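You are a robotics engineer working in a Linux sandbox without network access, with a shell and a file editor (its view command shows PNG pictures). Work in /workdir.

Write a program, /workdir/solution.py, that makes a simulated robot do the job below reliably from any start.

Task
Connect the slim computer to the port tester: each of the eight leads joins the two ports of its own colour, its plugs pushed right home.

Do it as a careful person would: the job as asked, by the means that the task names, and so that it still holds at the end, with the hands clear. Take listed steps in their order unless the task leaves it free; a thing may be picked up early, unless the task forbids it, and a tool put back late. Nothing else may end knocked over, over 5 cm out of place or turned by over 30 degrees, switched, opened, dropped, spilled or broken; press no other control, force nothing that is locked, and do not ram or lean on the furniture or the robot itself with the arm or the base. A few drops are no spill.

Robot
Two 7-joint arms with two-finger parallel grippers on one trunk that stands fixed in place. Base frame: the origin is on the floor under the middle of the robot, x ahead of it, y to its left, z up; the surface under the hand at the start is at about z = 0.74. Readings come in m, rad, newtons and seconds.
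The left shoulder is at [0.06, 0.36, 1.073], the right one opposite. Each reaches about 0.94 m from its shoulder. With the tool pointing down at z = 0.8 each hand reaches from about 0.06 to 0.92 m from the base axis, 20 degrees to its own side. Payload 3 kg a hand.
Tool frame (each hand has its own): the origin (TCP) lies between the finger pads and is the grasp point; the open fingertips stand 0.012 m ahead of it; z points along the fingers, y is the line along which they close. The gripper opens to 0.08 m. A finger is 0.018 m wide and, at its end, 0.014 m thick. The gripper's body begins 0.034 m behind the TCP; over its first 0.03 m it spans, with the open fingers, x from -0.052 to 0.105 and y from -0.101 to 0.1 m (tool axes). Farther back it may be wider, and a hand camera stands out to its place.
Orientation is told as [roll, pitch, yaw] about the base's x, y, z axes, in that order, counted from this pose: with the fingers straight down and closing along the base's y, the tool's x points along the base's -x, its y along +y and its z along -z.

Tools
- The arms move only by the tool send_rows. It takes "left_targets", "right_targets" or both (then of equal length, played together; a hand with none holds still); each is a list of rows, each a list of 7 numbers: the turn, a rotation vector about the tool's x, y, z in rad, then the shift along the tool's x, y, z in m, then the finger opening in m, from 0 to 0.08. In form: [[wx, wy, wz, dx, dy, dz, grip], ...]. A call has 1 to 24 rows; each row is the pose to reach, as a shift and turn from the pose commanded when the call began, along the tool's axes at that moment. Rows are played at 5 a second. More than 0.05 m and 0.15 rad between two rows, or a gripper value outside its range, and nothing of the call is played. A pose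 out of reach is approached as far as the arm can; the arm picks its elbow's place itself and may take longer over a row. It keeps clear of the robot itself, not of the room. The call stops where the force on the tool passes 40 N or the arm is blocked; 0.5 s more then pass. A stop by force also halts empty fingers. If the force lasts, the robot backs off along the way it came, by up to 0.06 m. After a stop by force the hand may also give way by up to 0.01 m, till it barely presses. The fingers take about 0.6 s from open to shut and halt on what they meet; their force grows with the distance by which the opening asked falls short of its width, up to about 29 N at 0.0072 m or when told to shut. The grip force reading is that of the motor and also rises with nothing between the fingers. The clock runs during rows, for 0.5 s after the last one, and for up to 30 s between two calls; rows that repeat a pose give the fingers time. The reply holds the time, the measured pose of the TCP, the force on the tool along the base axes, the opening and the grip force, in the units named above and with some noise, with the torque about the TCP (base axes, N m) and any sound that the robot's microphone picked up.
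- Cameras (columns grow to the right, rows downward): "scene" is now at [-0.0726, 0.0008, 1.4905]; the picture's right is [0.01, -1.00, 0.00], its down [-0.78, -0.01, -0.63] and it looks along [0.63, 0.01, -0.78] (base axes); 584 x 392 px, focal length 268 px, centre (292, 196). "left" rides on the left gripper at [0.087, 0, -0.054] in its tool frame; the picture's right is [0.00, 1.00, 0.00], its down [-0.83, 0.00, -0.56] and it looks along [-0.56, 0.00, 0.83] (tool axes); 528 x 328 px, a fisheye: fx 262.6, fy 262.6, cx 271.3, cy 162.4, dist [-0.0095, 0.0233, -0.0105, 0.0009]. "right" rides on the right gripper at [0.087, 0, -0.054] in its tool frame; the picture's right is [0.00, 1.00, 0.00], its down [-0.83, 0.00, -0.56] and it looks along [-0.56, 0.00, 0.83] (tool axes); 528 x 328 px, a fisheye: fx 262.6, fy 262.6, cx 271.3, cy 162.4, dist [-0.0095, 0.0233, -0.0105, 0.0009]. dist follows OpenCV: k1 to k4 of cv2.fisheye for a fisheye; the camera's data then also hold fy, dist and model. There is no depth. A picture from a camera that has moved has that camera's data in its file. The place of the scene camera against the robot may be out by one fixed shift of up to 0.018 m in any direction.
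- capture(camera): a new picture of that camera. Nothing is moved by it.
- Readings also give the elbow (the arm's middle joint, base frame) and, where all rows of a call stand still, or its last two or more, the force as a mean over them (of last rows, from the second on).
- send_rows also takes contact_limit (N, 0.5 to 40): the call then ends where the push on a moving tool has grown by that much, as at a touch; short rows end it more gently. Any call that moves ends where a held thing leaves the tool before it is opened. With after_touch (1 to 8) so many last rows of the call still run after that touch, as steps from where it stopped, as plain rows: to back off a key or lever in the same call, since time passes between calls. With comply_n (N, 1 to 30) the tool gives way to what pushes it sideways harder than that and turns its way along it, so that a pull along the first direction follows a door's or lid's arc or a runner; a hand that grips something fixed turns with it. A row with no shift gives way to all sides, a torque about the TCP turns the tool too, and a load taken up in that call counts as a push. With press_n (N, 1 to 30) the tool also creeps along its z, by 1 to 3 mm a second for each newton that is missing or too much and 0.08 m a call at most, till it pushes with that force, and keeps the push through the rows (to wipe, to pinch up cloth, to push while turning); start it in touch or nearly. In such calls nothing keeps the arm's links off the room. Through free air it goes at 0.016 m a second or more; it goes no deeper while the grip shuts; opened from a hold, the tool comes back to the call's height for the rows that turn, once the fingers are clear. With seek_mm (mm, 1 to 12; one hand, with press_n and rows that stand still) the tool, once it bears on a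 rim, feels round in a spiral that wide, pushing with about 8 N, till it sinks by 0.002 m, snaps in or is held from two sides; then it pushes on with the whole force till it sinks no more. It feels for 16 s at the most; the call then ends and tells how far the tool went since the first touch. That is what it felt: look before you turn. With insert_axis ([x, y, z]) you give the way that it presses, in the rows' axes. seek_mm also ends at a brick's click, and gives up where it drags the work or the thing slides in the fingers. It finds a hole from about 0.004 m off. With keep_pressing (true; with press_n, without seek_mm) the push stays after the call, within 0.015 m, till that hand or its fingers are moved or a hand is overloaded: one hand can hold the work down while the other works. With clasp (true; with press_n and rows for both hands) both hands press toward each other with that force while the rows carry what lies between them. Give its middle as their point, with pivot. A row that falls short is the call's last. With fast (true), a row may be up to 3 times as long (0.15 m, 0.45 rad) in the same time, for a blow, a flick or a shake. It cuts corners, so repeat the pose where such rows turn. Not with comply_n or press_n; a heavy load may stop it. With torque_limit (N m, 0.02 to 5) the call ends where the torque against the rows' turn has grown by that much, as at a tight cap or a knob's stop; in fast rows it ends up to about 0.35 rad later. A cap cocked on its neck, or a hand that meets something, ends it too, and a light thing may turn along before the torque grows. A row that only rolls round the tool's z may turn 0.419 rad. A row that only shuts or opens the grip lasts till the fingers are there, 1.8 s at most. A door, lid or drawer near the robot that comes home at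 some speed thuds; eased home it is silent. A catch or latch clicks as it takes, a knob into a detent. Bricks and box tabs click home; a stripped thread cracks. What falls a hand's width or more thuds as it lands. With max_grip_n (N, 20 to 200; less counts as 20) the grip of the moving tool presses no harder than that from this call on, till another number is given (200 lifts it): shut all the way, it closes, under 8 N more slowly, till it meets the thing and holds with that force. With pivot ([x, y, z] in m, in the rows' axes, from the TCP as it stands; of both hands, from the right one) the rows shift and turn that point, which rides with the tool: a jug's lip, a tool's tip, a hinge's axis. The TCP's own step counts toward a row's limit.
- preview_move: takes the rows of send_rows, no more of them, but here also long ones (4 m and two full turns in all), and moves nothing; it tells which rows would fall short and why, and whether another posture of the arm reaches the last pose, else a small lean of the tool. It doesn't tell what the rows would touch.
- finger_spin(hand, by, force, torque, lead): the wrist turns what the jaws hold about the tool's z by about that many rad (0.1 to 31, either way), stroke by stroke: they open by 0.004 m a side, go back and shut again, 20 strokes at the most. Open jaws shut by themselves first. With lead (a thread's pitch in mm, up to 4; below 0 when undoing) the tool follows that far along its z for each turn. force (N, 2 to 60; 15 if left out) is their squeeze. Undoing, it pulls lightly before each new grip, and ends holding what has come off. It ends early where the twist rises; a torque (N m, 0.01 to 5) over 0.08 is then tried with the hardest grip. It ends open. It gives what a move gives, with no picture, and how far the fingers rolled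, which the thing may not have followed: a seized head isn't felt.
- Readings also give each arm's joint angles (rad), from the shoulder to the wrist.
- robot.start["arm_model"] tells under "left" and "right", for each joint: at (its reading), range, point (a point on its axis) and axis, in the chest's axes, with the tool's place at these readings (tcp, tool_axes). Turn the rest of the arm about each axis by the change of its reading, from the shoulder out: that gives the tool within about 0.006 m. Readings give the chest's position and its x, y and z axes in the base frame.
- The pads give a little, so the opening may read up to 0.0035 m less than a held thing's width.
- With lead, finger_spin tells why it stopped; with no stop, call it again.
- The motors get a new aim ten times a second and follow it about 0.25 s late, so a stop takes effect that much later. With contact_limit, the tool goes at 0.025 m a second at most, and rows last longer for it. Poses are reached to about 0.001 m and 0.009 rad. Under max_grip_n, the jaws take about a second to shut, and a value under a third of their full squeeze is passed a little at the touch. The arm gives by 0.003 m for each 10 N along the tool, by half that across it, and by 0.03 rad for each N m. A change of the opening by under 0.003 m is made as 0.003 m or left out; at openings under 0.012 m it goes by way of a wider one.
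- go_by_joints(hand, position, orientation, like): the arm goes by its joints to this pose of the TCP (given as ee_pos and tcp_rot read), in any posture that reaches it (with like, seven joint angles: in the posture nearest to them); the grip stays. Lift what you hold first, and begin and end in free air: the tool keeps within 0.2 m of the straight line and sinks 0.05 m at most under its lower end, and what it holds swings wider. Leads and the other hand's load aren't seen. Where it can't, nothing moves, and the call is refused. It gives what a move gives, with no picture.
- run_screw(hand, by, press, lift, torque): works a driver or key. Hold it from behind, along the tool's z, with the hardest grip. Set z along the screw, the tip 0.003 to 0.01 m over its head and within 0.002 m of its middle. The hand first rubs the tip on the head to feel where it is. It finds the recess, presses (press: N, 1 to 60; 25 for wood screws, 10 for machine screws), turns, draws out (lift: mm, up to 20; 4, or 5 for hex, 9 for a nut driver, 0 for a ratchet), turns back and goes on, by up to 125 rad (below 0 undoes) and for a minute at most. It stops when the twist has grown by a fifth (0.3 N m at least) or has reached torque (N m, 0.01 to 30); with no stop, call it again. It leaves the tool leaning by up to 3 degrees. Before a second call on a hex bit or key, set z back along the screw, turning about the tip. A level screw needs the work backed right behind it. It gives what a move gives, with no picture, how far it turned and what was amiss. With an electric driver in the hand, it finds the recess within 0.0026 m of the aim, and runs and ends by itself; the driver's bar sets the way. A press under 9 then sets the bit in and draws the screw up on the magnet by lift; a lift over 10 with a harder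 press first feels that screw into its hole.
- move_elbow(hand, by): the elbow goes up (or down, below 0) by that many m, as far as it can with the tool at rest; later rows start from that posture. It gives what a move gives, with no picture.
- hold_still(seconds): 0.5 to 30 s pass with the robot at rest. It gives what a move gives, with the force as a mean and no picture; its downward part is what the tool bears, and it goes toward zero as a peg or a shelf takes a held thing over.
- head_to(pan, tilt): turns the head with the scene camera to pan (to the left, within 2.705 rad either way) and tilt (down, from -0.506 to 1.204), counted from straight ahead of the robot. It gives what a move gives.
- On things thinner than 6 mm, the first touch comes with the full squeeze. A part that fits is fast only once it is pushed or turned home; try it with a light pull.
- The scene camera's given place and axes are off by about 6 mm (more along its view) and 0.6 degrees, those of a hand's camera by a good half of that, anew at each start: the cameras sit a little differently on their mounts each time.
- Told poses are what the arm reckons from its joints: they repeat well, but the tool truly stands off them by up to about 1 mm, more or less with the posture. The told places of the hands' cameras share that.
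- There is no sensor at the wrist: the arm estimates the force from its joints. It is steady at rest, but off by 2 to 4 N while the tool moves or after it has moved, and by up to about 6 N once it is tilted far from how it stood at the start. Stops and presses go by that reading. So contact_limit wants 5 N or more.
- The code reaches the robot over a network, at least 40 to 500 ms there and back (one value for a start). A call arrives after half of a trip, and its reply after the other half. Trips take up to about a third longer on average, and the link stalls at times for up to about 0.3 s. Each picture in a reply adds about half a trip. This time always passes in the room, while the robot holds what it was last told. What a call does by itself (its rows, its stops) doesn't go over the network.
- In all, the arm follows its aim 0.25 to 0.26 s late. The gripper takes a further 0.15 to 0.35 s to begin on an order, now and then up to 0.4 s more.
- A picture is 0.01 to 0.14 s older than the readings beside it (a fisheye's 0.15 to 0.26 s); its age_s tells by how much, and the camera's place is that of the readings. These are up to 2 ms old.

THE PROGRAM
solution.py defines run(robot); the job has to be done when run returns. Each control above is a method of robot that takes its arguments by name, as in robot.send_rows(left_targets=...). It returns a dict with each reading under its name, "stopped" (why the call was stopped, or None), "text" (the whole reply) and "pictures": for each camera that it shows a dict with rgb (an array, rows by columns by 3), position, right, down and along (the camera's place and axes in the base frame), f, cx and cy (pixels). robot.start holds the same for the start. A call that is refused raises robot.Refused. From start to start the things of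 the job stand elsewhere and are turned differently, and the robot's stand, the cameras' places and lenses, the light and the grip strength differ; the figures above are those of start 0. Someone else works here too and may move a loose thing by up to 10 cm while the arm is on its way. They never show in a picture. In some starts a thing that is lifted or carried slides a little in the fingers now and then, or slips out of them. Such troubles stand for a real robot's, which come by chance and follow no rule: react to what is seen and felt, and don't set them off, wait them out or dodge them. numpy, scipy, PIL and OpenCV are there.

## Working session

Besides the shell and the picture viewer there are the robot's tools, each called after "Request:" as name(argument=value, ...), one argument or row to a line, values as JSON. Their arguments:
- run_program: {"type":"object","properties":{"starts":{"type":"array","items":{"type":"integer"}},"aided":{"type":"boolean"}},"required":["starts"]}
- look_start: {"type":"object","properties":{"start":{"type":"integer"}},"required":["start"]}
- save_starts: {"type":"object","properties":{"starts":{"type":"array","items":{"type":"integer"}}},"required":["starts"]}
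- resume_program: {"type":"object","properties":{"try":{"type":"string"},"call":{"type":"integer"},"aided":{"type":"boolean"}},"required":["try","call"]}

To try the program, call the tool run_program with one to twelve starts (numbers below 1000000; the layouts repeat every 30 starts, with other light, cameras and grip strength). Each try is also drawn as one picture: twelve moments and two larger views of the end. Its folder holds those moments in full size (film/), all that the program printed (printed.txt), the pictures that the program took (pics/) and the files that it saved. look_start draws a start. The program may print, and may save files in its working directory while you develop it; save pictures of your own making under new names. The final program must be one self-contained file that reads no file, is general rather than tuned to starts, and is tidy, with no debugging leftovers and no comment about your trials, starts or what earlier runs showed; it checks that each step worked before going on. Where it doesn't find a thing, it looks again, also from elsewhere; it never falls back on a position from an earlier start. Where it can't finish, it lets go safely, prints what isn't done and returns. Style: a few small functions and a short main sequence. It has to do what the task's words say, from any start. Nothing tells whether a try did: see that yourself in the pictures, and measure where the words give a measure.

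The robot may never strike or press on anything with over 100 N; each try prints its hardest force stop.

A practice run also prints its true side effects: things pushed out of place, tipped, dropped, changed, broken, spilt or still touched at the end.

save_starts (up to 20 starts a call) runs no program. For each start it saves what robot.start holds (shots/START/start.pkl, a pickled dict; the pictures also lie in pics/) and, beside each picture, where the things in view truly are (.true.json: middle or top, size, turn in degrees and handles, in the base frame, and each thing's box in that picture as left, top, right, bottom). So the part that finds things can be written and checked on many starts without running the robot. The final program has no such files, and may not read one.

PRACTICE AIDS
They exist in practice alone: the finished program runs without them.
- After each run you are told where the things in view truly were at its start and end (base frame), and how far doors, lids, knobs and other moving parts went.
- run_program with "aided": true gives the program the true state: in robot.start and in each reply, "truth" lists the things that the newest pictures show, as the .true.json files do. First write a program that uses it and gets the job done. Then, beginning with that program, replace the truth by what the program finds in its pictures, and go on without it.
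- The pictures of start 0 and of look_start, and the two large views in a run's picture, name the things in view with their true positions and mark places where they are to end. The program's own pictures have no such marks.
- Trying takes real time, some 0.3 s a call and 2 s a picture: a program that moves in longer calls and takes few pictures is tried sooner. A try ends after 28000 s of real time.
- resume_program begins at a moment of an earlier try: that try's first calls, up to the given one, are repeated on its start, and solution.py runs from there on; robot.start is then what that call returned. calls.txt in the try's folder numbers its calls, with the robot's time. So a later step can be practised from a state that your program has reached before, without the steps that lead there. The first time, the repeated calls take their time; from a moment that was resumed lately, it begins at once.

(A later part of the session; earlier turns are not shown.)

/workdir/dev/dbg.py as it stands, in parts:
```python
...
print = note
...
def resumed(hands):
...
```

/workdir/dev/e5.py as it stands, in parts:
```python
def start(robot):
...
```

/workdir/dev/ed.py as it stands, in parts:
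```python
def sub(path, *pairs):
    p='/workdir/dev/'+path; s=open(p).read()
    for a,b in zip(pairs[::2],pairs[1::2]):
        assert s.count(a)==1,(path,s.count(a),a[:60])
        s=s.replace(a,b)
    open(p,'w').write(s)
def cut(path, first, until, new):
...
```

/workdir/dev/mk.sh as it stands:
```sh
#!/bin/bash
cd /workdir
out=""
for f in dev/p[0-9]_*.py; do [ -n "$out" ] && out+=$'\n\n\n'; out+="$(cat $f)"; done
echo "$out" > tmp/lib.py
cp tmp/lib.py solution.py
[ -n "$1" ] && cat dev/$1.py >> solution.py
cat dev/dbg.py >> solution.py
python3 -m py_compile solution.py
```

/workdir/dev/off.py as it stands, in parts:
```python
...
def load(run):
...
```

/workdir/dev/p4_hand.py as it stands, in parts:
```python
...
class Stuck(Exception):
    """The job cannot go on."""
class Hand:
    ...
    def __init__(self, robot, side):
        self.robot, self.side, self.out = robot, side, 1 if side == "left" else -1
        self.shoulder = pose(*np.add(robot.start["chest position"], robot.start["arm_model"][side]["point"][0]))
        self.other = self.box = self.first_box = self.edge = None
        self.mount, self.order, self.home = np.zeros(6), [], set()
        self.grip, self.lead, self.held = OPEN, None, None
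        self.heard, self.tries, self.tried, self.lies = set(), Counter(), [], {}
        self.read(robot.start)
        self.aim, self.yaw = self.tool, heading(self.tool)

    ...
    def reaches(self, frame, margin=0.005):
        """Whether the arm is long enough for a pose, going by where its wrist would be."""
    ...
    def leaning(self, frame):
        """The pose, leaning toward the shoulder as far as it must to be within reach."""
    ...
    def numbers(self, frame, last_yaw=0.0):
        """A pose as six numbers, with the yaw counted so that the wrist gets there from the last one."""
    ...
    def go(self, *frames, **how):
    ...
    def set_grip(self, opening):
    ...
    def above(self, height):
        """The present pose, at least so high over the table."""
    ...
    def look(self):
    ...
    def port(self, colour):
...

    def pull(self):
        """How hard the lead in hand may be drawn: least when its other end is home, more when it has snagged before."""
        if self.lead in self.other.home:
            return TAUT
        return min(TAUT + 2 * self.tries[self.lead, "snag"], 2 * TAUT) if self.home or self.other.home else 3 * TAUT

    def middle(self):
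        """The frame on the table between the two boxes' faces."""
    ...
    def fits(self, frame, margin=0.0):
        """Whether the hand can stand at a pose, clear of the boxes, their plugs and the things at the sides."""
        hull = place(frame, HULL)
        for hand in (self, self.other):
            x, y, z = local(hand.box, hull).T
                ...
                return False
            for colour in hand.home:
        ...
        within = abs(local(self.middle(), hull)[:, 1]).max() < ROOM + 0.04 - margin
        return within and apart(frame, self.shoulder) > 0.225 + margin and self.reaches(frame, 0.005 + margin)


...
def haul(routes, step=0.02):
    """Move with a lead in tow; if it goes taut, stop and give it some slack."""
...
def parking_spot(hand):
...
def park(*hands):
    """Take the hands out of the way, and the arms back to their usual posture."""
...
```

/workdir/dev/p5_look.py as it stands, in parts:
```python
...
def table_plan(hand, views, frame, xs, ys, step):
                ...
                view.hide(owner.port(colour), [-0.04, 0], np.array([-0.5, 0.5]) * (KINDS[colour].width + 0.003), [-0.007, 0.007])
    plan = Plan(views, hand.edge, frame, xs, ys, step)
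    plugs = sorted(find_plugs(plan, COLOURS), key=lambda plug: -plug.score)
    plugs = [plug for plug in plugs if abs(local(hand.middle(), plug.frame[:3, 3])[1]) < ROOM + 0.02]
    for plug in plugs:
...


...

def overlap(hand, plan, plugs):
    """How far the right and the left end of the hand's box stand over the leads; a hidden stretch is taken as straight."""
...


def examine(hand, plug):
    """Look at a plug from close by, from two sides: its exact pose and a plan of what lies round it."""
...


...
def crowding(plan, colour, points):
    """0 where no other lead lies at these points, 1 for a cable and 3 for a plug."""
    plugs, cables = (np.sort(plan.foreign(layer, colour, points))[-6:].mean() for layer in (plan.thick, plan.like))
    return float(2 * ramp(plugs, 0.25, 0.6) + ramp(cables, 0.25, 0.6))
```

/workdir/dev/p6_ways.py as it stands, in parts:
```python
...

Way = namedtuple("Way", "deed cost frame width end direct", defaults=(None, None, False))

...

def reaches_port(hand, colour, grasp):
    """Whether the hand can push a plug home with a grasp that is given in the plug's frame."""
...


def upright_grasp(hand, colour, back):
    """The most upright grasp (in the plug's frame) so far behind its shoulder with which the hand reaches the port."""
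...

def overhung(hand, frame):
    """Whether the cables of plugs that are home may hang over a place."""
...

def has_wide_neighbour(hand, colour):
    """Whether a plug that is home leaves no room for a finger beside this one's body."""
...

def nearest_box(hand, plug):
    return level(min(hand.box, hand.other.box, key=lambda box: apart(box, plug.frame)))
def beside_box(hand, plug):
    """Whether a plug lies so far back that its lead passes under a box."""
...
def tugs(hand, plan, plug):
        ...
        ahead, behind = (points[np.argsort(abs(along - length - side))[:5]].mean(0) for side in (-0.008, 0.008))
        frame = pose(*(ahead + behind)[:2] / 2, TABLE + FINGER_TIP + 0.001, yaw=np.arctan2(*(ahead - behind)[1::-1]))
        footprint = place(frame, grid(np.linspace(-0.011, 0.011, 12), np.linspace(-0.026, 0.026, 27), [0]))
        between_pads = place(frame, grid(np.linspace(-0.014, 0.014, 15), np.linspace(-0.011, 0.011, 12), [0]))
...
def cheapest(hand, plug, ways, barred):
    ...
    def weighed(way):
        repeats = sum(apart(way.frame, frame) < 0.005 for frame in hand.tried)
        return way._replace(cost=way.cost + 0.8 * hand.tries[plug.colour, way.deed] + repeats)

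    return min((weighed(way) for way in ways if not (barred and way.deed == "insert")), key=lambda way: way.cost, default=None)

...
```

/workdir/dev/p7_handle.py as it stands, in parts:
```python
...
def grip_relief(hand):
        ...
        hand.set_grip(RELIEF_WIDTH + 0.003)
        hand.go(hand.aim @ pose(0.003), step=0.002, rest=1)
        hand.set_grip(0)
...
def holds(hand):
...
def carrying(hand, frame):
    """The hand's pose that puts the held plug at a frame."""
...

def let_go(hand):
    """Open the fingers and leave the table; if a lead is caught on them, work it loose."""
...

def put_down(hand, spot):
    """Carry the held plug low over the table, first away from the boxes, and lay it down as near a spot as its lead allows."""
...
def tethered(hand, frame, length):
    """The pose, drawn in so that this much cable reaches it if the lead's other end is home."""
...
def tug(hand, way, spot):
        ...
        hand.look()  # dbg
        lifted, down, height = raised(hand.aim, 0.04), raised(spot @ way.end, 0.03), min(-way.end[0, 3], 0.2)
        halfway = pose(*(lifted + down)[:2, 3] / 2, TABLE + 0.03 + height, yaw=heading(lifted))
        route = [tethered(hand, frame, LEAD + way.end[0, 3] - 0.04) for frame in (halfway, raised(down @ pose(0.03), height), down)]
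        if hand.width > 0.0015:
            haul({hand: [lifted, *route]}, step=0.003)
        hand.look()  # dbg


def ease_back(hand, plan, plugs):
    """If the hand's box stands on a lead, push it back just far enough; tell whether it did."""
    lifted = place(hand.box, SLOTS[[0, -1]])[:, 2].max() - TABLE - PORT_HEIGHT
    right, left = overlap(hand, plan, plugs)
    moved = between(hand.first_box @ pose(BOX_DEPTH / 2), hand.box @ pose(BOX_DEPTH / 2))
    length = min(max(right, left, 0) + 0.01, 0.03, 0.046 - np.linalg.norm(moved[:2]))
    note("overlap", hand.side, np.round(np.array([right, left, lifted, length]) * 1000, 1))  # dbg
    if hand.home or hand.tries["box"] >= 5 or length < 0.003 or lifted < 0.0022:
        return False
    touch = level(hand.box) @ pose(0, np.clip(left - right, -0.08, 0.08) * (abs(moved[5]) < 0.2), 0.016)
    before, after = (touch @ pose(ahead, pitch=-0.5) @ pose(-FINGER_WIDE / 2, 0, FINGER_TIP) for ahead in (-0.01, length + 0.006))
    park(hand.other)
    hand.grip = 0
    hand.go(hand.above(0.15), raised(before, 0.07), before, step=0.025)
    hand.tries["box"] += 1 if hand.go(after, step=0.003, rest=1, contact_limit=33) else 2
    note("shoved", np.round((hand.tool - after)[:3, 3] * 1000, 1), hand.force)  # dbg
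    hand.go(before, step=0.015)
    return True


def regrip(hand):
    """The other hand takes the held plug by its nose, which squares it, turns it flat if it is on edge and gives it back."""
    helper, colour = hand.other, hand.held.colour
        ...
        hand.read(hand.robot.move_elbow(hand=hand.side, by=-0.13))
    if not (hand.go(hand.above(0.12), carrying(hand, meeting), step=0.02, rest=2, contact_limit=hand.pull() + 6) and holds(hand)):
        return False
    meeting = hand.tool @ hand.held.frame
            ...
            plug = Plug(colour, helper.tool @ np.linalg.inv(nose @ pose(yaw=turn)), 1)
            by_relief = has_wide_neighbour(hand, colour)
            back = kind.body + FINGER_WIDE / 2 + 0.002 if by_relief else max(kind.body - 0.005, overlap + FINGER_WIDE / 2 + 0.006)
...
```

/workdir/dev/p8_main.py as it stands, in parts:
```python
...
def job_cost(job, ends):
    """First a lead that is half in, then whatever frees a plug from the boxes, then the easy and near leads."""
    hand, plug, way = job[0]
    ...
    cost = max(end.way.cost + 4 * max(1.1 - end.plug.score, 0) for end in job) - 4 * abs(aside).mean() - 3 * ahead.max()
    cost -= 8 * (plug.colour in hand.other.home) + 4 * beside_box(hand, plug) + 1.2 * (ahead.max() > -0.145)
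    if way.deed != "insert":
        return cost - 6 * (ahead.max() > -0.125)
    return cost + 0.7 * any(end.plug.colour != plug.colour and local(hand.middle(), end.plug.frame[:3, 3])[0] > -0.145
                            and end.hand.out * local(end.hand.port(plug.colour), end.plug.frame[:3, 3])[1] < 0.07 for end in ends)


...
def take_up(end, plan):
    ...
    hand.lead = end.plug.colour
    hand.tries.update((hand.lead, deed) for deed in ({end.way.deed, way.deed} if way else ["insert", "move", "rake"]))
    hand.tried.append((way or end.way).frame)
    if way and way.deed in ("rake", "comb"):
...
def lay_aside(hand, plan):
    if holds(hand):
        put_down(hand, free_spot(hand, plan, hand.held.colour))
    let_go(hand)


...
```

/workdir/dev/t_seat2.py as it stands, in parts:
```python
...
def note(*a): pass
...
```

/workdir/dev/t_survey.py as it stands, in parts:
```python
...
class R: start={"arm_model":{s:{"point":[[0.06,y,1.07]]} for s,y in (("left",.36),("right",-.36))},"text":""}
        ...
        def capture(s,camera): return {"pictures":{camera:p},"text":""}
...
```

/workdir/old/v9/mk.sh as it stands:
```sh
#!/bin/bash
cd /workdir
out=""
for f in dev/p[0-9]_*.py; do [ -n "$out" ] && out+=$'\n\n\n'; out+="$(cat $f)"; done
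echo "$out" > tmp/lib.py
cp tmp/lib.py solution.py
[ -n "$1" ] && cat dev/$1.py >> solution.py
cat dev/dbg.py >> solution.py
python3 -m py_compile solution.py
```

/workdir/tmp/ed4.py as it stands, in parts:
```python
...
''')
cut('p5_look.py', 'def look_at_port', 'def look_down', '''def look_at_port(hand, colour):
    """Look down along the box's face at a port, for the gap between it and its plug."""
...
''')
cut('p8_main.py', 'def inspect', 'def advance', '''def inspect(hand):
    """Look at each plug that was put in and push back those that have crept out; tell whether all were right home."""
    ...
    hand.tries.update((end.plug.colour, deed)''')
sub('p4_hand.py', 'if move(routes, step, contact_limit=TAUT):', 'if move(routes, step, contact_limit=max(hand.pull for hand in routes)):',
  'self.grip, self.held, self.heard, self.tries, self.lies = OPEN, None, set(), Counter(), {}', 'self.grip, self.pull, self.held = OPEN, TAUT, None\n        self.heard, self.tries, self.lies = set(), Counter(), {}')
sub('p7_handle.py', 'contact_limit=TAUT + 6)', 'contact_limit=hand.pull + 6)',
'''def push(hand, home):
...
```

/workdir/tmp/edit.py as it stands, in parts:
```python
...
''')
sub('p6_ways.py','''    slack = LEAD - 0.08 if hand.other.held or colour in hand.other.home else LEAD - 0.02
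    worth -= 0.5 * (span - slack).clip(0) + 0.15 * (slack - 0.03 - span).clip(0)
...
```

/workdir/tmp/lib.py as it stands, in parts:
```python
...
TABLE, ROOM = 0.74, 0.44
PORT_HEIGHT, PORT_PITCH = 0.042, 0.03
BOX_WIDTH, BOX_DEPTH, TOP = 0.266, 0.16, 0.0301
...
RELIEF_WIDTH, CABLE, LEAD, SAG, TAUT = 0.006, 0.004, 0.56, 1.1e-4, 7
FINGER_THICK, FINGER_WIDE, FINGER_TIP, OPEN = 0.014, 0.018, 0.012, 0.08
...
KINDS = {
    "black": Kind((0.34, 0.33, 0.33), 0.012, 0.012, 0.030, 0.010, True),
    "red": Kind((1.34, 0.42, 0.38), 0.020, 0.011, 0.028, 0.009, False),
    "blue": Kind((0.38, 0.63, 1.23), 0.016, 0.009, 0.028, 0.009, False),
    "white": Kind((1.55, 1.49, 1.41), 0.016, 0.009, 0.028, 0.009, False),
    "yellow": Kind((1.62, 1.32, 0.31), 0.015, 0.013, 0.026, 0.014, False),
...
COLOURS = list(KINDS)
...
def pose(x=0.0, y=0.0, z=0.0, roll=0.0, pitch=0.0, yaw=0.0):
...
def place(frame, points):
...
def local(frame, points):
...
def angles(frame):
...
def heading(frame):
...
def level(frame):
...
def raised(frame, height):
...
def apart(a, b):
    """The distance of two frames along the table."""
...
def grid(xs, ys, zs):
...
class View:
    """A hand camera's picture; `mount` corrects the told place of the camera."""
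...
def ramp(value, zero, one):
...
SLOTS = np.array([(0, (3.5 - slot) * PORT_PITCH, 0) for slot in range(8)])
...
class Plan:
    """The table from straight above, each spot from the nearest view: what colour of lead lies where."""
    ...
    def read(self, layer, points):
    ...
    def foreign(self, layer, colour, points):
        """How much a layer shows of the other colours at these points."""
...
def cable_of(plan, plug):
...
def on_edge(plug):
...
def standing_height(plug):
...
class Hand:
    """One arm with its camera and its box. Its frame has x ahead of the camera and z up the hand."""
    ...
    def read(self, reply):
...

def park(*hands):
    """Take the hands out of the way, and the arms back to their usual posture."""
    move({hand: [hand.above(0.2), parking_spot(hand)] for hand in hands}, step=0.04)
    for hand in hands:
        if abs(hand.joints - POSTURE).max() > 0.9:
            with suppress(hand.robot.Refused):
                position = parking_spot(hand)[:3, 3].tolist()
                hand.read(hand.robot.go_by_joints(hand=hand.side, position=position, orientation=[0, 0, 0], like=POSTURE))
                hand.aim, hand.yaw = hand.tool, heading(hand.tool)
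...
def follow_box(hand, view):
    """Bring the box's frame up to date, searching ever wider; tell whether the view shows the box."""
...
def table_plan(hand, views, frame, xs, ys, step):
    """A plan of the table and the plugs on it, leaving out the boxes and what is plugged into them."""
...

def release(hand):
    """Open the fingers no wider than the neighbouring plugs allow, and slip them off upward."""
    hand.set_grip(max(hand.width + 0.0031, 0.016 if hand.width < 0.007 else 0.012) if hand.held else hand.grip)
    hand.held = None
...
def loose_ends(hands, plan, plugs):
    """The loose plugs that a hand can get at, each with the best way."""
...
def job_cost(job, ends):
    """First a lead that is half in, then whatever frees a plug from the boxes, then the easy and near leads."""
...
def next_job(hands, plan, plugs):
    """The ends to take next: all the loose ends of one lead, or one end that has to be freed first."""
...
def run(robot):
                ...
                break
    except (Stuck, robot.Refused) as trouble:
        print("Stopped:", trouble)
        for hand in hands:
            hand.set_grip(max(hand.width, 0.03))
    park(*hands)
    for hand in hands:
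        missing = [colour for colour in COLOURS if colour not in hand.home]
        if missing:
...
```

View /workdir/tmp/a.png

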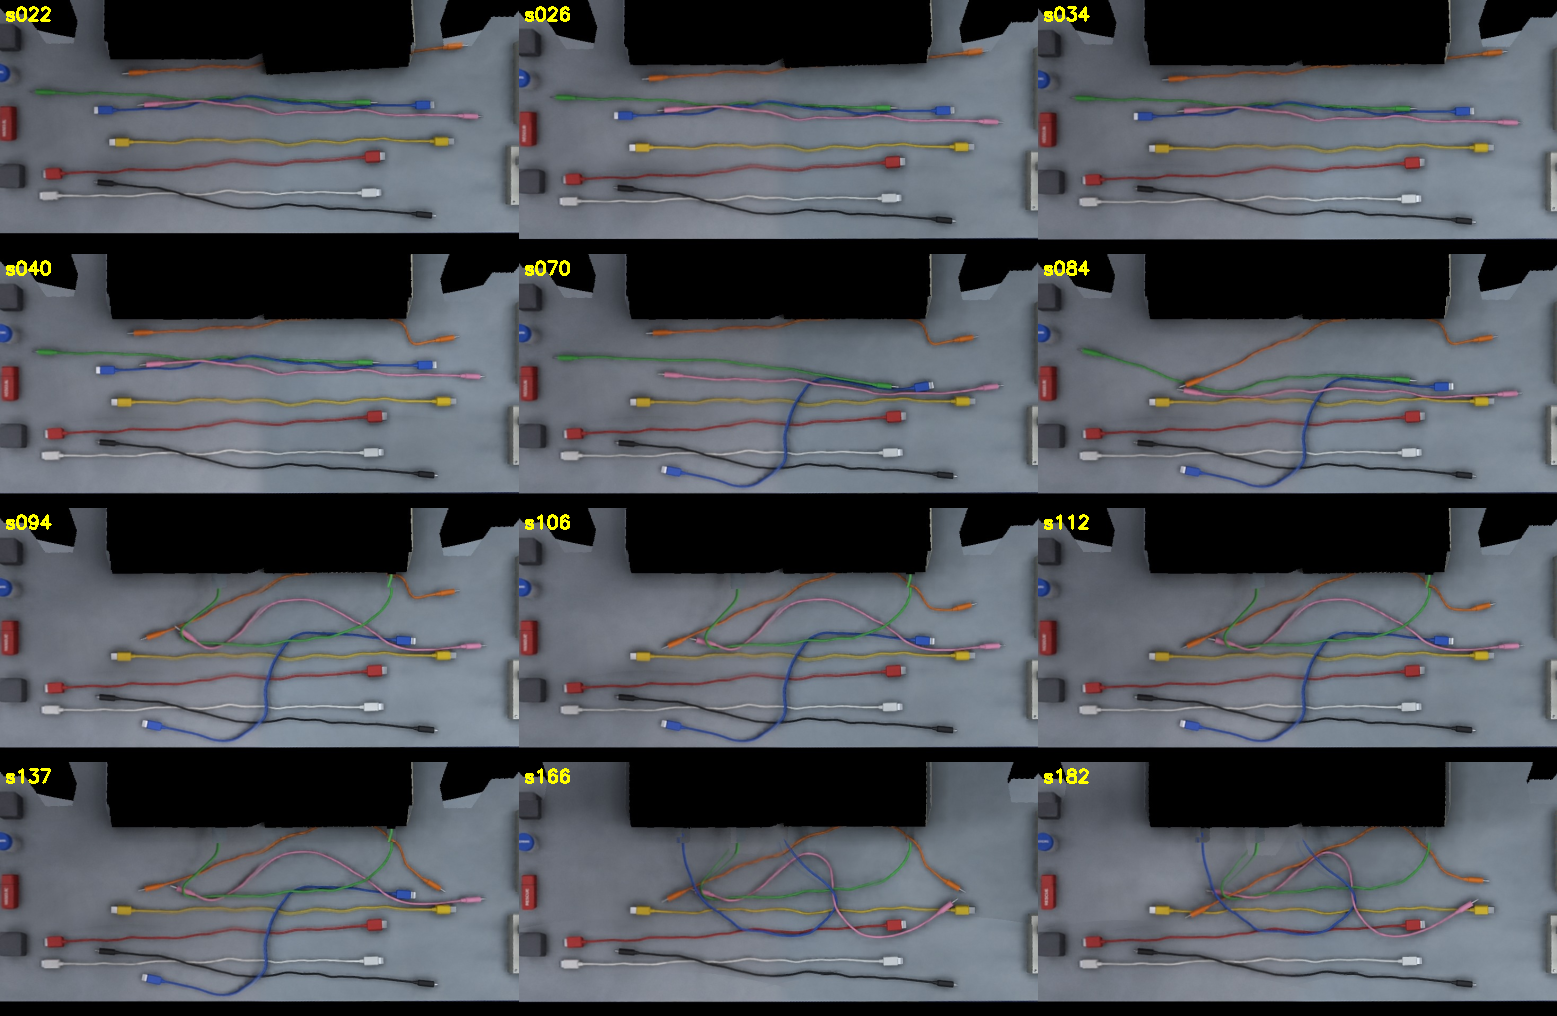

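```bash
cd /workdir; mkdir -p old/v10; cp dev/p*.py old/v10/; cat dev/ed.py; cat > tmp/ed1.py <<'EOF'
import sys; sys.path.insert(0,'/workdir/dev')
from ed import *
sub('p4_hand.py',
'''        self.grip, self.lead, self.held = OPEN, None, None
''','''        self.grip, self.lead, self.held, self.pinned = OPEN, None, None, None
''',
'''    def pull(self):''','''    def pins(self, colour):
        """Whether one of the boxes stands on a lead."""
        return colour in (self.pinned, self.other.pinned)

    def pull(self):''',
'''and self.reaches(frame, 0.005 + margin)''','''and self.reaches(frame, 0)''')

sub('p5_look.py',
'''    plan = Plan(views, hand.edge, frame, xs, ys, step)
''','''    plan = Plan(views, hand.edge, frame, xs, ys, step)
    plan.hanging = plan.like * np.isin(COLOURS, list(hand.home | hand.other.home))
''',
'''    """0 where no other lead lies at these points, 1 for a cable and 3 for a plug."""
    plugs, cables = (np.sort(plan.foreign(layer, colour, points))[-6:].mean() for layer in (plan.thick, plan.like))
    return float(2 * ramp(plugs, 0.25, 0.6) + ramp(cables, 0.25, 0.6))''',
'''    """0 where no other lead lies at these points, 1 for a loose cable, and 3 for a plug or a cable that hangs from a port."""
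    cables, plugs, hanging = (np.sort(plan.foreign(layer, colour, points))[-6:].mean() for layer in (plan.like, plan.thick, plan.hanging))
    return float(ramp(cables, 0.25, 0.6) + 2 * ramp(max(plugs, hanging), 0.25, 0.6))''')
cut('p5_look.py','def overlap(hand','def examine(','''def overlaps(hand, plan, plugs):
    """How far the hand's box stands over each lead, from its right end to its left; a hidden stretch is taken as straight."""
    depths = {}
    for colour in {plug.colour for plug in plugs}:
        points = np.vstack([cable_of(plan, plug)[0] for plug in plugs if plug.colour == colour])
        x, y, _ = local(level(hand.box), points).T
        depths[colour] = np.interp(np.linspace(-0.5, 0.5, 12) * BOX_WIDTH, np.sort(y), x[np.argsort(y)])
    return depths


''')

cut('p6_ways.py','Way = namedtuple','def reaches_port(','''Way = namedtuple("Way", "deed cost frame width end direct", defaults=(OPEN, None, False))


def within_reach(hand, frame):
    """A grasp, leaning if it is too far off for an upright hand, with the fingertips no lower than before."""
    tips, leaned = grid([-FINGER_WIDE / 2, FINGER_WIDE / 2], [-0.02, 0.02], [-FINGER_TIP]), hand.leaning(frame)
    return raised(leaned, place(frame, tips)[:, 2].min() - place(leaned, tips)[:, 2].min())


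def grasp_at(hand, plan, plug, back, pitch, skew):
    """The grasp so far behind a plug's shoulder; it costs more where the fingers come down on other leads."""
    kind, yaw = KINDS[plug.colour], heading(plug.frame) + skew
    width = kind.width if back < kind.body + FINGER_WIDE / 2 else RELIEF_WIDTH
    width = (width + FINGER_WIDE * abs(np.sin(skew))) / np.cos(skew)
    x, y, z = place(plug.frame, (FINGER_TIP * min(pitch, 0) - back, 0, 0))
    beside = width / 2 + np.linspace(0.002, FINGER_THICK + 0.005, 12)
    crowd = crowding(plan, plug.colour, place(pose(x, y, z, yaw=yaw), grid(np.linspace(-0.011, 0.011, 12), np.r_[-beside, beside], [0])))
    tips = max(z - standing_height(plug) / 2 + 0.0015, min(TABLE + CABLE, z - 0.0017) if crowd > 0.3 else 0)
    z = tips + FINGER_TIP * np.cos(pitch) + FINGER_WIDE / 2 * abs(np.sin(pitch))
    return Way("move", crowd + 0.6 * abs(pitch) + abs(skew), within_reach(hand, pose(x, y, z, pitch=pitch, yaw=yaw)), width)


''')
cut('p6_ways.py','def overhung(','def nearest_box(','''def hangs_over(hand, colour, frame):
    """Whether the cable of a lead may hang over a place once the lead is plugged in."""
    offsets = [local(owner.port(colour), frame[:3, 3]) * (1, owner.out, 1) for owner in (hand, hand.other)]
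    return all(ahead > -0.2 and outward < 0.06 + min(ahead + 0.13, 0) for ahead, outward, _ in offsets)


def overhung(hand, frame):
    """Whether the cables of plugs that are home hang high over a place."""
    offsets = [local(owner.port(colour), frame[:3, 3]) * (1, owner.out, 1) for owner in (hand, hand.other) for colour in owner.home]
    return any(ahead > -0.1 and -0.12 < outward < 0.04 for ahead, outward, _ in offsets)


def narrow_port(hand, colour):
    """Whether a plug that is home, or the other box's corner, leaves no room for a finger beside this plug's body."""
    beside = [KINDS[other].width for other in hand.home if abs(hand.order.index(other) - hand.order.index(colour)) == 1]
    ahead, aside, _ = local(hand.port(colour), place(hand.other.box, (0, hand.out * BOX_WIDTH / 2, 0)))
    return PORT_PITCH - (KINDS[colour].width + max(beside, default=0)) / 2 < FINGER_THICK + 0.0008 or ahead < -0.008 and abs(aside) < 0.045


def holding_places(hand, plan, plug):
    """The places along a plug where the hand has room to hold it, the best first: as upright as may be, and leaning as its port needs."""
    body = KINDS[plug.colour].body
    for rank, back in enumerate([body - 0.005, body - 0.009, body - 0.001, body - 0.012, body + 0.002, 0.006, 0.001, body + 0.011]):
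        slants = [(pitch, 0) for pitch in (0, 0.17, 0.34, 0.5) if pitch < 0.17 + 40 * back]
        slants += [(0, skew) for skew in (0.4, -0.4, 0.8, -0.8) if 0.01 < back < body]
        needed = angles(upright_grasp(hand, plug.colour, back))[1]
        for options in (slants, [(needed, 0)] * bool(needed)):
            way = next((way for way in (grasp_at(hand, plan, plug, back, *slant) for slant in options) if hand.fits(way.frame)), None)
            if way:
                yield back, way._replace(cost=way.cost + 0.03 * rank)


def grasps(hand, plan, plug):
    """The grasps of a plug: to insert it with, at once or after a change of grip, or only to move it."""
    kind, by_relief = KINDS[plug.colour], narrow_port(hand, plug.colour)
    covered = crowding(plan, plug.colour, place(plug.frame, grid(np.linspace(-kind.body, -0.003, 24), [-0.002, 0, 0.002], [0])))
    if covered > 0.3: note("   covered", plug.colour, hand.side, round(covered, 1))  # dbg
    for back, way in holding_places(hand, plan, plug):
        cost, pitch, on_relief = way.cost + covered, angles(way.frame)[1] - angles(plug.frame)[1], way.width == RELIEF_WIDTH
        yield way._replace(cost=cost + 1.2 + on_relief)
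        most = 0.12 if on_relief else -1 if by_relief or back < 0.013 else min((back - 0.013) / 0.024, 0.4)
        direct = -0.4 < pitch < most and not on_edge(plug) and reaches_port(hand, plug.colour, np.linalg.inv(plug.frame) @ way.frame)
        if (direct or pitch < 0.1 and back > 0.022 and not on_relief) and way.width <= kind.width and not beside_box(hand, plug):
            extra = 0.5 * (on_relief and not by_relief) if direct else 0.9 - 30 * min(back - 0.022, 0.005)
            yield way._replace(deed="insert", cost=cost + extra, direct=direct)


''')
sub('p6_ways.py',
'''        frame = pose(*(ahead + behind)[:2] / 2, TABLE + FINGER_TIP + 0.001, yaw=np.arctan2(*(ahead - behind)[1::-1]))
''','''        frame = within_reach(hand, pose(*(ahead + behind)[:2] / 2, TABLE + FINGER_TIP + 0.001, yaw=np.arctan2(*(ahead - behind)[1::-1])))
''',
'''        return way._replace(cost=way.cost + 0.8 * hand.tries[plug.colour, way.deed] + repeats)
''','''        too_weak = hand.pins(plug.colour) and way.width > RELIEF_WIDTH
        return way._replace(cost=way.cost + 0.8 * hand.tries[plug.colour, way.deed] + repeats + 2 * too_weak)
''',
'''    return min((weighed(way) for way in ways if not (barred and way.deed == "insert"))''',
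'''    barred = barred or hand.pins(plug.colour)
    return min((weighed(way) for way in ways if not (barred and way.deed == "insert"))''')

sub('p7_handle.py',
'''        hand.go(hand.aim @ pose(0.003), step=0.002, rest=1)''','''        hand.go(pose(*0.003 * level(hand.aim)[:3, 0]) @ hand.aim, step=0.002, rest=1)''',
'''by_relief = has_wide_neighbour(hand, colour)''','''by_relief = narrow_port(hand, colour)''',
'''    if not (hand.go(hand.above(0.12), carrying(hand, meeting), step=0.02, rest=2, contact_limit=hand.pull() + 6) and holds(hand)):
''','''    offer = carrying(hand, meeting)
    if not (haul({hand: [hand.above(0.12), level(offer)]}) and hand.go(offer, rest=2, contact_limit=hand.pull() + 6) and holds(hand)):
''',
'''def put_down(hand, spot):''','''def peel(hand):
    """If a box stands on the lead in hand, draw the lead out sideways, folding it back along the box's face."""
    ahead, aside, _ = local(hand.middle(), hand.aim[:3, 3]) * (1, hand.out, 1)
    route = [(ahead - 0.08, aside), (-0.16, aside - 0.2), (-0.28, aside - 0.2), (-0.28, min(aside, 0.36))]
    if hand.pins(hand.lead):
        hand.tries[hand.lead, "peel"] += 1
        spots = place(hand.middle(), [(np.clip(x, -0.28, ahead), hand.out * y, 0.05) for x, y in route])
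        haul({hand: [pose(*spot, yaw=heading(hand.aim)) for spot in spots]})
        note("PEELED", hand.width, hand.force); hand.look()  # dbg


def put_down(hand, spot):''',
'''        lifted, down, height = raised(hand.aim, 0.04), raised(spot @ way.end, 0.03), min(-way.end[0, 3], 0.2)
        halfway = pose(*(lifted + down)[:2, 3] / 2, TABLE + 0.03 + height, yaw=heading(lifted))
        route = [tethered(hand, frame, LEAD + way.end[0, 3] - 0.04) for frame in (halfway, raised(down @ pose(0.03), height), down)]
        if hand.width > 0.0015:
            haul({hand: [lifted, *route]}, step=0.003)
''','''        if hand.width > 0.0015 and haul({hand: [raised(hand.aim, 0.04)]}, step=0.003):
            peel(hand)
            down, height = raised(spot @ way.end, 0.03), min(-way.end[0, 3], 0.2)
            halfway = pose(*(hand.aim + down)[:2, 3] / 2, TABLE + 0.03 + height, yaw=heading(hand.aim))
            route = (halfway, raised(down @ pose(0.03), height), down)
            haul({hand: [tethered(hand, frame, LEAD + way.end[0, 3] - 0.04) for frame in route]}, step=0.003)
''')
cut('p7_handle.py','def ease_back(','def regrip(','''def ease_back(hand, plan, plugs):
    """If the hand's box stands on a lead, note which one and push the box back a little; tell whether it was pushed."""
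    lifted = place(hand.box, SLOTS[[0, -1]])[:, 2].max() - TABLE - PORT_HEIGHT
    colour, depths = max(overlaps(hand, plan, plugs).items(), key=lambda lead: lead[1].max(), default=(None, np.full(2, -1)))
    peeled = hand.tries[colour, "peel"] + hand.other.tries[colour, "peel"]
    hand.pinned = colour if lifted > 0.0022 and depths.max() > -0.02 and peeled < 6 and not (hand.home or hand.other.home) else None
    length = min(max(depths.max(), 0) + 0.01, 0.036 - apart(hand.box, hand.first_box))
    note("overlap", hand.side, np.round(np.array([depths[0], depths[-1], lifted, depths.max()]) * 1000, 1), hand.pinned)  # dbg
    if not hand.pinned or peeled or hand.tries["box"] >= 3 or length < 0.005:
        return False
    touch = level(hand.box) @ pose(0, np.clip(depths[-1] - depths[0], -0.04, 0.04), 0.016)
    before, after = (touch @ pose(ahead, pitch=-0.5) @ pose(-FINGER_WIDE / 2, 0, FINGER_TIP) for ahead in (-0.01, length + 0.004))
    park(hand.other)
    hand.grip = 0
    hand.go(hand.above(0.15), raised(before, 0.07), before, step=0.025)
    hand.tries["box"] += 1 if hand.go(after, step=0.002, rest=1, contact_limit=33) else 3
    note("shoved", np.round((hand.tool - after)[:3, 3] * 1000, 1), hand.force)  # dbg
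    hand.go(before, step=0.015)
    return True


''')
cut('p7_handle.py','def let_go(','def peel(','''def work_loose(hand, turn):
    """Give way to a cable that is caught on the fingers, and draw them out of it at a slant."""
    toward = pose(*hand.aim[:3, 3], yaw=np.arctan2(hand.force[1], hand.force[0]))
    slack = pose(*0.04 * toward[:3, 0]) @ pose(*hand.aim[:2, 3], TABLE + 0.13, yaw=heading(hand.aim))
    pivot = pose(*slack[:3, 3], yaw=heading(toward) + turn)
    slanted = pivot @ pose(pitch=-0.7) @ np.linalg.inv(pivot) @ slack
    hand.grip = OPEN
    hand.go(*filter(hand.fits, (slack, slanted)), hand.aim, contact_limit=2 * TAUT)


def let_go(hand):
    """Open the fingers and leave the table; if a lead is caught on them, work it loose first."""
    hand.held = None
    hand.set_grip(np.clip(hand.width + 0.006, 0.012, OPEN))
    for turn in (0, 1.6, -1.6, 3.1) * 2:
        if hand.go(hand.above(0.2), parking_spot(hand), step=0.02, contact_limit=TAUT):
            return park(hand)
        note("CAUGHT", hand.side, hand.numbers(hand.aim), hand.force); hand.look()  # dbg
        work_loose(hand, turn)
    raise Stuck(f"A lead is caught on the {hand.side} hand.")


''')

sub('p8_main.py',
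'''    """First a lead that is half in, then whatever frees a plug from the boxes, then the easy and near leads."""''',
'''    """First a lead that is pinned or half in, then what frees a plug from the boxes, then easy leads that won't hang over other plugs."""''',
'''    cost -= 8 * (plug.colour in hand.other.home) + 4 * beside_box(hand, plug) + 1.2 * (ahead.max() > -0.145)
''','''    cost -= 8 * (plug.colour in hand.other.home) + 20 * hand.pins(plug.colour) + 4 * (plug.colour == hand.pinned)
    cost -= 4 * beside_box(hand, plug) + 1.2 * (ahead.max() > -0.145)
''',
'''    return cost + 0.7 * any(end.plug.colour != plug.colour and local(hand.middle(), end.plug.frame[:3, 3])[0] > -0.145
                            and end.hand.out * local(end.hand.port(plug.colour), end.plug.frame[:3, 3])[1] < 0.07 for end in ends)
''','''    return cost + 1.5 * sum(end.plug.colour != plug.colour and hangs_over(hand, plug.colour, end.plug.frame) for end in ends)
''',
'''    hand.tries.update((hand.lead, deed) for deed in ({end.way.deed, way.deed} if way else ["insert", "move", "rake"]))
''','''    done = [way.deed] if way else ["insert", "move", "rake"]
    hand.tries.update({(hand.lead, end.way.deed): 0.5, **{(hand.lead, deed): 1 for deed in done}})
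''',
'''    if holds(hand):
        put_down(''','''    if holds(hand):
        peel(hand)
    if holds(hand):
        put_down(''')
EOF
python3 tmp/ed1.py && dev/mk.sh e7 && grep -n "has_wide\|overlap(" dev/p*.py
```

```text
def sub(path, *pairs):
    p='/workdir/dev/'+path; s=open(p).read()
    for a,b in zip(pairs[::2],pairs[1::2]):
        assert s.count(a)==1,(path,s.count(a),a[:60])
        s=s.replace(a,b)
    open(p,'w').write(s)
def cut(path, first, until, new):
    p='/workdir/dev/'+path; s=open(p).read()
    assert s.count(first)==1,(path,s.count(first),first)
    a=s.index(first); b=s.index(until,a+1) if until else len(s)
    open(p,'w').write(s[:a]+new+s[b:])
```

```bash
cd /workdir; cat > tmp/ed2.py <<'EOF'
import sys; sys.path.insert(0,'/workdir/dev')
from ed import *
cut('p7_handle.py','def work_loose(','def peel(','''def work_loose(hand, turn):
    """Give way to a cable that is caught on the fingers, and slant them for it to slide off."""
    pull = np.arctan2(hand.force[1], hand.force[0])
    slack = pose(*hand.aim[:2, 3] + 0.04 * np.array([np.cos(pull), np.sin(pull)]), TABLE + 0.13, yaw=heading(hand.aim))
    pivot = pose(*slack[:3, 3], yaw=pull + turn)
    hand.grip = OPEN
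    for frame in filter(hand.fits, (slack, pivot @ pose(pitch=-0.7) @ np.linalg.inv(pivot) @ slack)):
        hand.go(frame, contact_limit=TAUT + 4)


def leave(hand):
    """Take the empty hand away from the table, without dragging a lead along."""
    for turn in (0, 1.6, -1.6, 3.1) * 2:
        if hand.go(hand.above(0.15), parking_spot(hand), contact_limit=TAUT):
            return park(hand)
        note("CAUGHT", hand.side, hand.numbers(hand.aim), hand.force); hand.look()  # dbg
        work_loose(hand, turn)
    raise Stuck(f"A lead is caught on the {hand.side} hand.")


''')
sub('p7_handle.py','''                release(hand)
                park(hand)
''','''                release(hand)
                leave(hand)
''')
sub('p8_main.py','''    let_go(hand)
''','''    hand.held = None
    hand.set_grip(np.clip(hand.width + 0.006, 0.012, OPEN))
    leave(hand)
''',
'''                break
    except (Stuck, robot.Refused) as trouble:
        print("Stopped:", trouble)
        for hand in hands:
            hand.set_grip(max(hand.width, 0.03))
    park(*hands)
''','''                break
        park(*hands)
    except (Stuck, robot.Refused) as trouble:
        print("Stopped:", trouble)
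        for hand in hands:
            hand.set_grip(max(hand.width, 0.03))
            hand.go(hand.above(0.15), parking_spot(hand), contact_limit=TAUT)
''')
EOF
python3 tmp/ed2.py
a=$(grep "CHECKPOINT" runs/044_start184/log.txt | awk -F'[[ ]' '$2<1439' | tail -1 | sed 's/.*CHECKPOINT [0-9]* //')
b=$(grep "CHECKPOINT" runs/044_start47/log.txt | awk -F'[[ ]' '$2<2133' | tail -1 | sed 's/.*CHECKPOINT [0-9]* //')
cat > dev/x6.py <<EOF


LIMIT, SCENES, RESUME = 60, False, None
_CASES = {3300: $a,
 4150: $b}
_normal = run
def run(robot):
    global RESUME
    if robot.start["time"] < 10: return _normal(robot)
    RESUME = _CASES[min(_CASES, key=lambda t: abs(t - robot.start["time"]))]
    hands = left, right = Hand(robot, "left"), Hand(robot, "right")
    left.other, right.other = right, left
    resumed(hands)
    left.set_grip(np.clip(left.width + 0.006, 0.012, OPEN))
    try: leave(left)
    except Stuck as e: note(e)
    left.look(); robot.capture(camera="scene")
EOF
dev/mk.sh x6; sed -n '1436,1442p' runs/044_start184/calls.txt | cut -c1-150; sed -n '2131,2136p' runs/044_start47/calls.txt | cut -c1-150
cat > tmp/offl.py <<'EOF'
import sys,pickle,re,ast,numpy as np
exec(open('/workdir/tmp/lib.py').read())
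def note(*a): print(*a)
def dump_plan(*a): pass
np.set_printoptions(precision=3,suppress=True,linewidth=170)
run,key=sys.argv[1],int(sys.argv[2])
pics=pickle.load(open(f'/workdir/runs/{run}/pics.pkl','rb'))
st=pickle.load(open('/workdir/shots/0/start.pkl','rb'))
class R: start=st
hands=l,r=Hand(R,'left'),Hand(R,'right'); l.other,r.other=r,l
cps=[(int(m[1]),ast.literal_eval(m[2])) for m in re.finditer(r' p(\d+)\] CHECKPOINT \d+ (.*)',open(f'/workdir/runs/{run}/log.txt').read())]
cp=([c for p,c in cps if p<=key] or [cps[0][1]])[-1]
for h,(m,b,o,home) in zip(hands,cp): h.mount,h.box,h.order,h.home=np.array(m),pose(*b),o,set(home) if cps[0][0]<=key else set(); h.first_box=h.box
m=re.search(r'table edge \[([^\]]*)\]',open(f'/workdir/runs/{run}/log.txt').read()); l.edge=r.edge=pose(*map(float,m[1].split()))
views=[]
for k in range(key-4,key):
    p=pics[str(k)]; h=l if p['side']=='left' else r; views.append(View(p,h.mount))
for h,v in zip(hands,views[2:]): follow_box(h,v)
plan,plugs=table_plan(l,views,l.middle(),(-0.36,0.12),(-ROOM-0.05,ROOM+0.05),0.001)
for h in hands:
    h.tries['box']=9; ease_back(h,plan,plugs)
ends=list(loose_ends(hands,plan,plugs))
import time; t=time.time()
job=next_job(hands,plan,plugs) if 0 else None
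jobs=[[e] for e in ends if e.way.deed!='insert']
for c in COLOURS:
    ready=[e for e in ends if e.plug.colour==c and e.way.deed=='insert']
    if ready and len(ready)==sum(c not in h.home for h in hands): jobs.append(sorted(ready,key=lambda e:-e.way.cost))
for j in sorted(jobs,key=lambda j:job_cost(j,ends)): print(round(job_cost(j,ends),2),[(e.hand.side,e.plug.colour,e.way.deed,round(e.way.cost,2),e.way.width,angles(e.way.frame)) for e in j])
EOF
time python3 tmp/offl.py 044_start46 42
```

```text
1436 3299.6 s capture
1437 3302.3 s send_rows
1438 3302.6 s capture
1439 3304.4 s send_rows
1440 3306.4 s send_rows
1441 3311.9 s send_rows
1442 3312.1 s capture
2131 4148.7 s capture
2132 4149.7 s send_rows
2133 4153.1 s send_rows
2134 4154.7 s send_rows
2135 4163.0 s send_rows
2136 4163.2 s capture
box left 184 [ 0.  -0.  -0.  -0.  -0.3  0.1] 0.8
box right 183 [ 0.   0.  -0.   0.3 -0.6  0.4] 0.82
overlap left [-44.1  13.2   3.6  13.2] green
overlap right [-50.3 -44.1  -0.9 -44.1] None
  end black left 1.5 [-0.267  0.376  1.54 ] insert 0.0
  end black right 1.49 [-0.296 -0.26  -1.623] insert 0.0
  end red left 1.49 [-0.186  0.37   1.57 ] insert 0.0
  end red right 1.47 [-0.189 -0.264 -1.543] insert 0.71
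  end blue left 1.5 [-0.088  0.326  1.57 ] move 1.33
  end blue right 1.49 [-0.059 -0.304 -1.513] comb 3.72
  end white left 1.45 [-0.228  0.384  1.54 ] insert 0.0
  end white right 1.42 [-0.237 -0.256 -1.603] insert 1.0
  end yellow left 1.47 [-0.152  0.294  1.6  ] insert 0.0
  end yellow right 1.48 [-0.133 -0.334 -1.543] insert 0.0
  end green left 1.48 [0.041 0.403 1.4  ] move 4.91
  end green right 1.49 [-0.049 -0.218 -1.423] comb 5.12
  end pink left 1.5 [-0.079  0.204  0.51 ] insert 1.0
  end pink right 1.5 [-0.213 -0.366 -1.603] insert 0.0
  end orange left 1.49 [-0.119  0.369  1.57 ] insert 0.07
  end orange right 1.48 [-0.122 -0.261 -1.563] insert 1.0
-32.03 [('left', 'green', 'move', np.float64(4.91), np.float64(0.006), array([-0.062,  0.327,  1.38 ]))]
-22.81 [('right', 'green', 'comb', np.float64(5.12), 0.08, array([-0.   , -0.4  ,  0.034]))]
-6.91 [('left', 'blue', 'move', np.float64(1.33), np.float64(0.016), array([0.  , 0.17, 1.57]))]
-4.52 [('right', 'blue', 'comb', np.float64(3.72), 0.08, array([ 0.   , -0.2  ,  0.034]))]
-2.06 [('left', 'yellow', 'insert', np.float64(0.0), np.float64(0.015), array([0. , 0. , 1.6])), ('right', 'yellow', 'insert', np.float64(0.0), np.float64(0.015), array([ 0.   ,  0.   , -1.543]))]
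0.4 [('left', 'pink', 'insert', np.float64(1.0), np.float64(0.01), array([0.  , 0.  , 0.51])), ('right', 'pink', 'insert', np.float64(0.0), np.float64(0.01), array([ 0.   ,  0.   , -1.603]))]
0.4 [('right', 'orange', 'insert', np.float64(1.0), np.float64(0.01), array([ 0.   ,  0.   , -1.563])), ('left', 'orange', 'insert', np.float64(0.07), np.float64(0.01), array([-0.  , -0.11,  1.57]))]
1.03 [('left', 'black', 'insert', np.float64(0.0), np.float64(0.012), array([0.  , 0.  , 1.54])), ('right', 'black', 'insert', np.float64(0.0), np.float64(0.012), array([ 0.   ,  0.   , -1.623]))]
1.5 [('right', 'red', 'insert', 0.71, np.float64(0.006), array([ 0.   ,  0.   , -1.543])), ('left', 'red', 'insert', np.float64(0.0), np.float64(0.02), array([0.  , 0.  , 1.57]))]
4.9 [('right', 'white', 'insert', np.float64(1.0), np.float64(0.016), array([ 0.   ,  0.   , -1.603])), ('left', 'white', 'insert', np.float64(0.0), np.float64(0.016), array([0.  , 0.  , 1.54]))]
real	0m3.546s
user	0m3.203s
sys	0m0.461s
```

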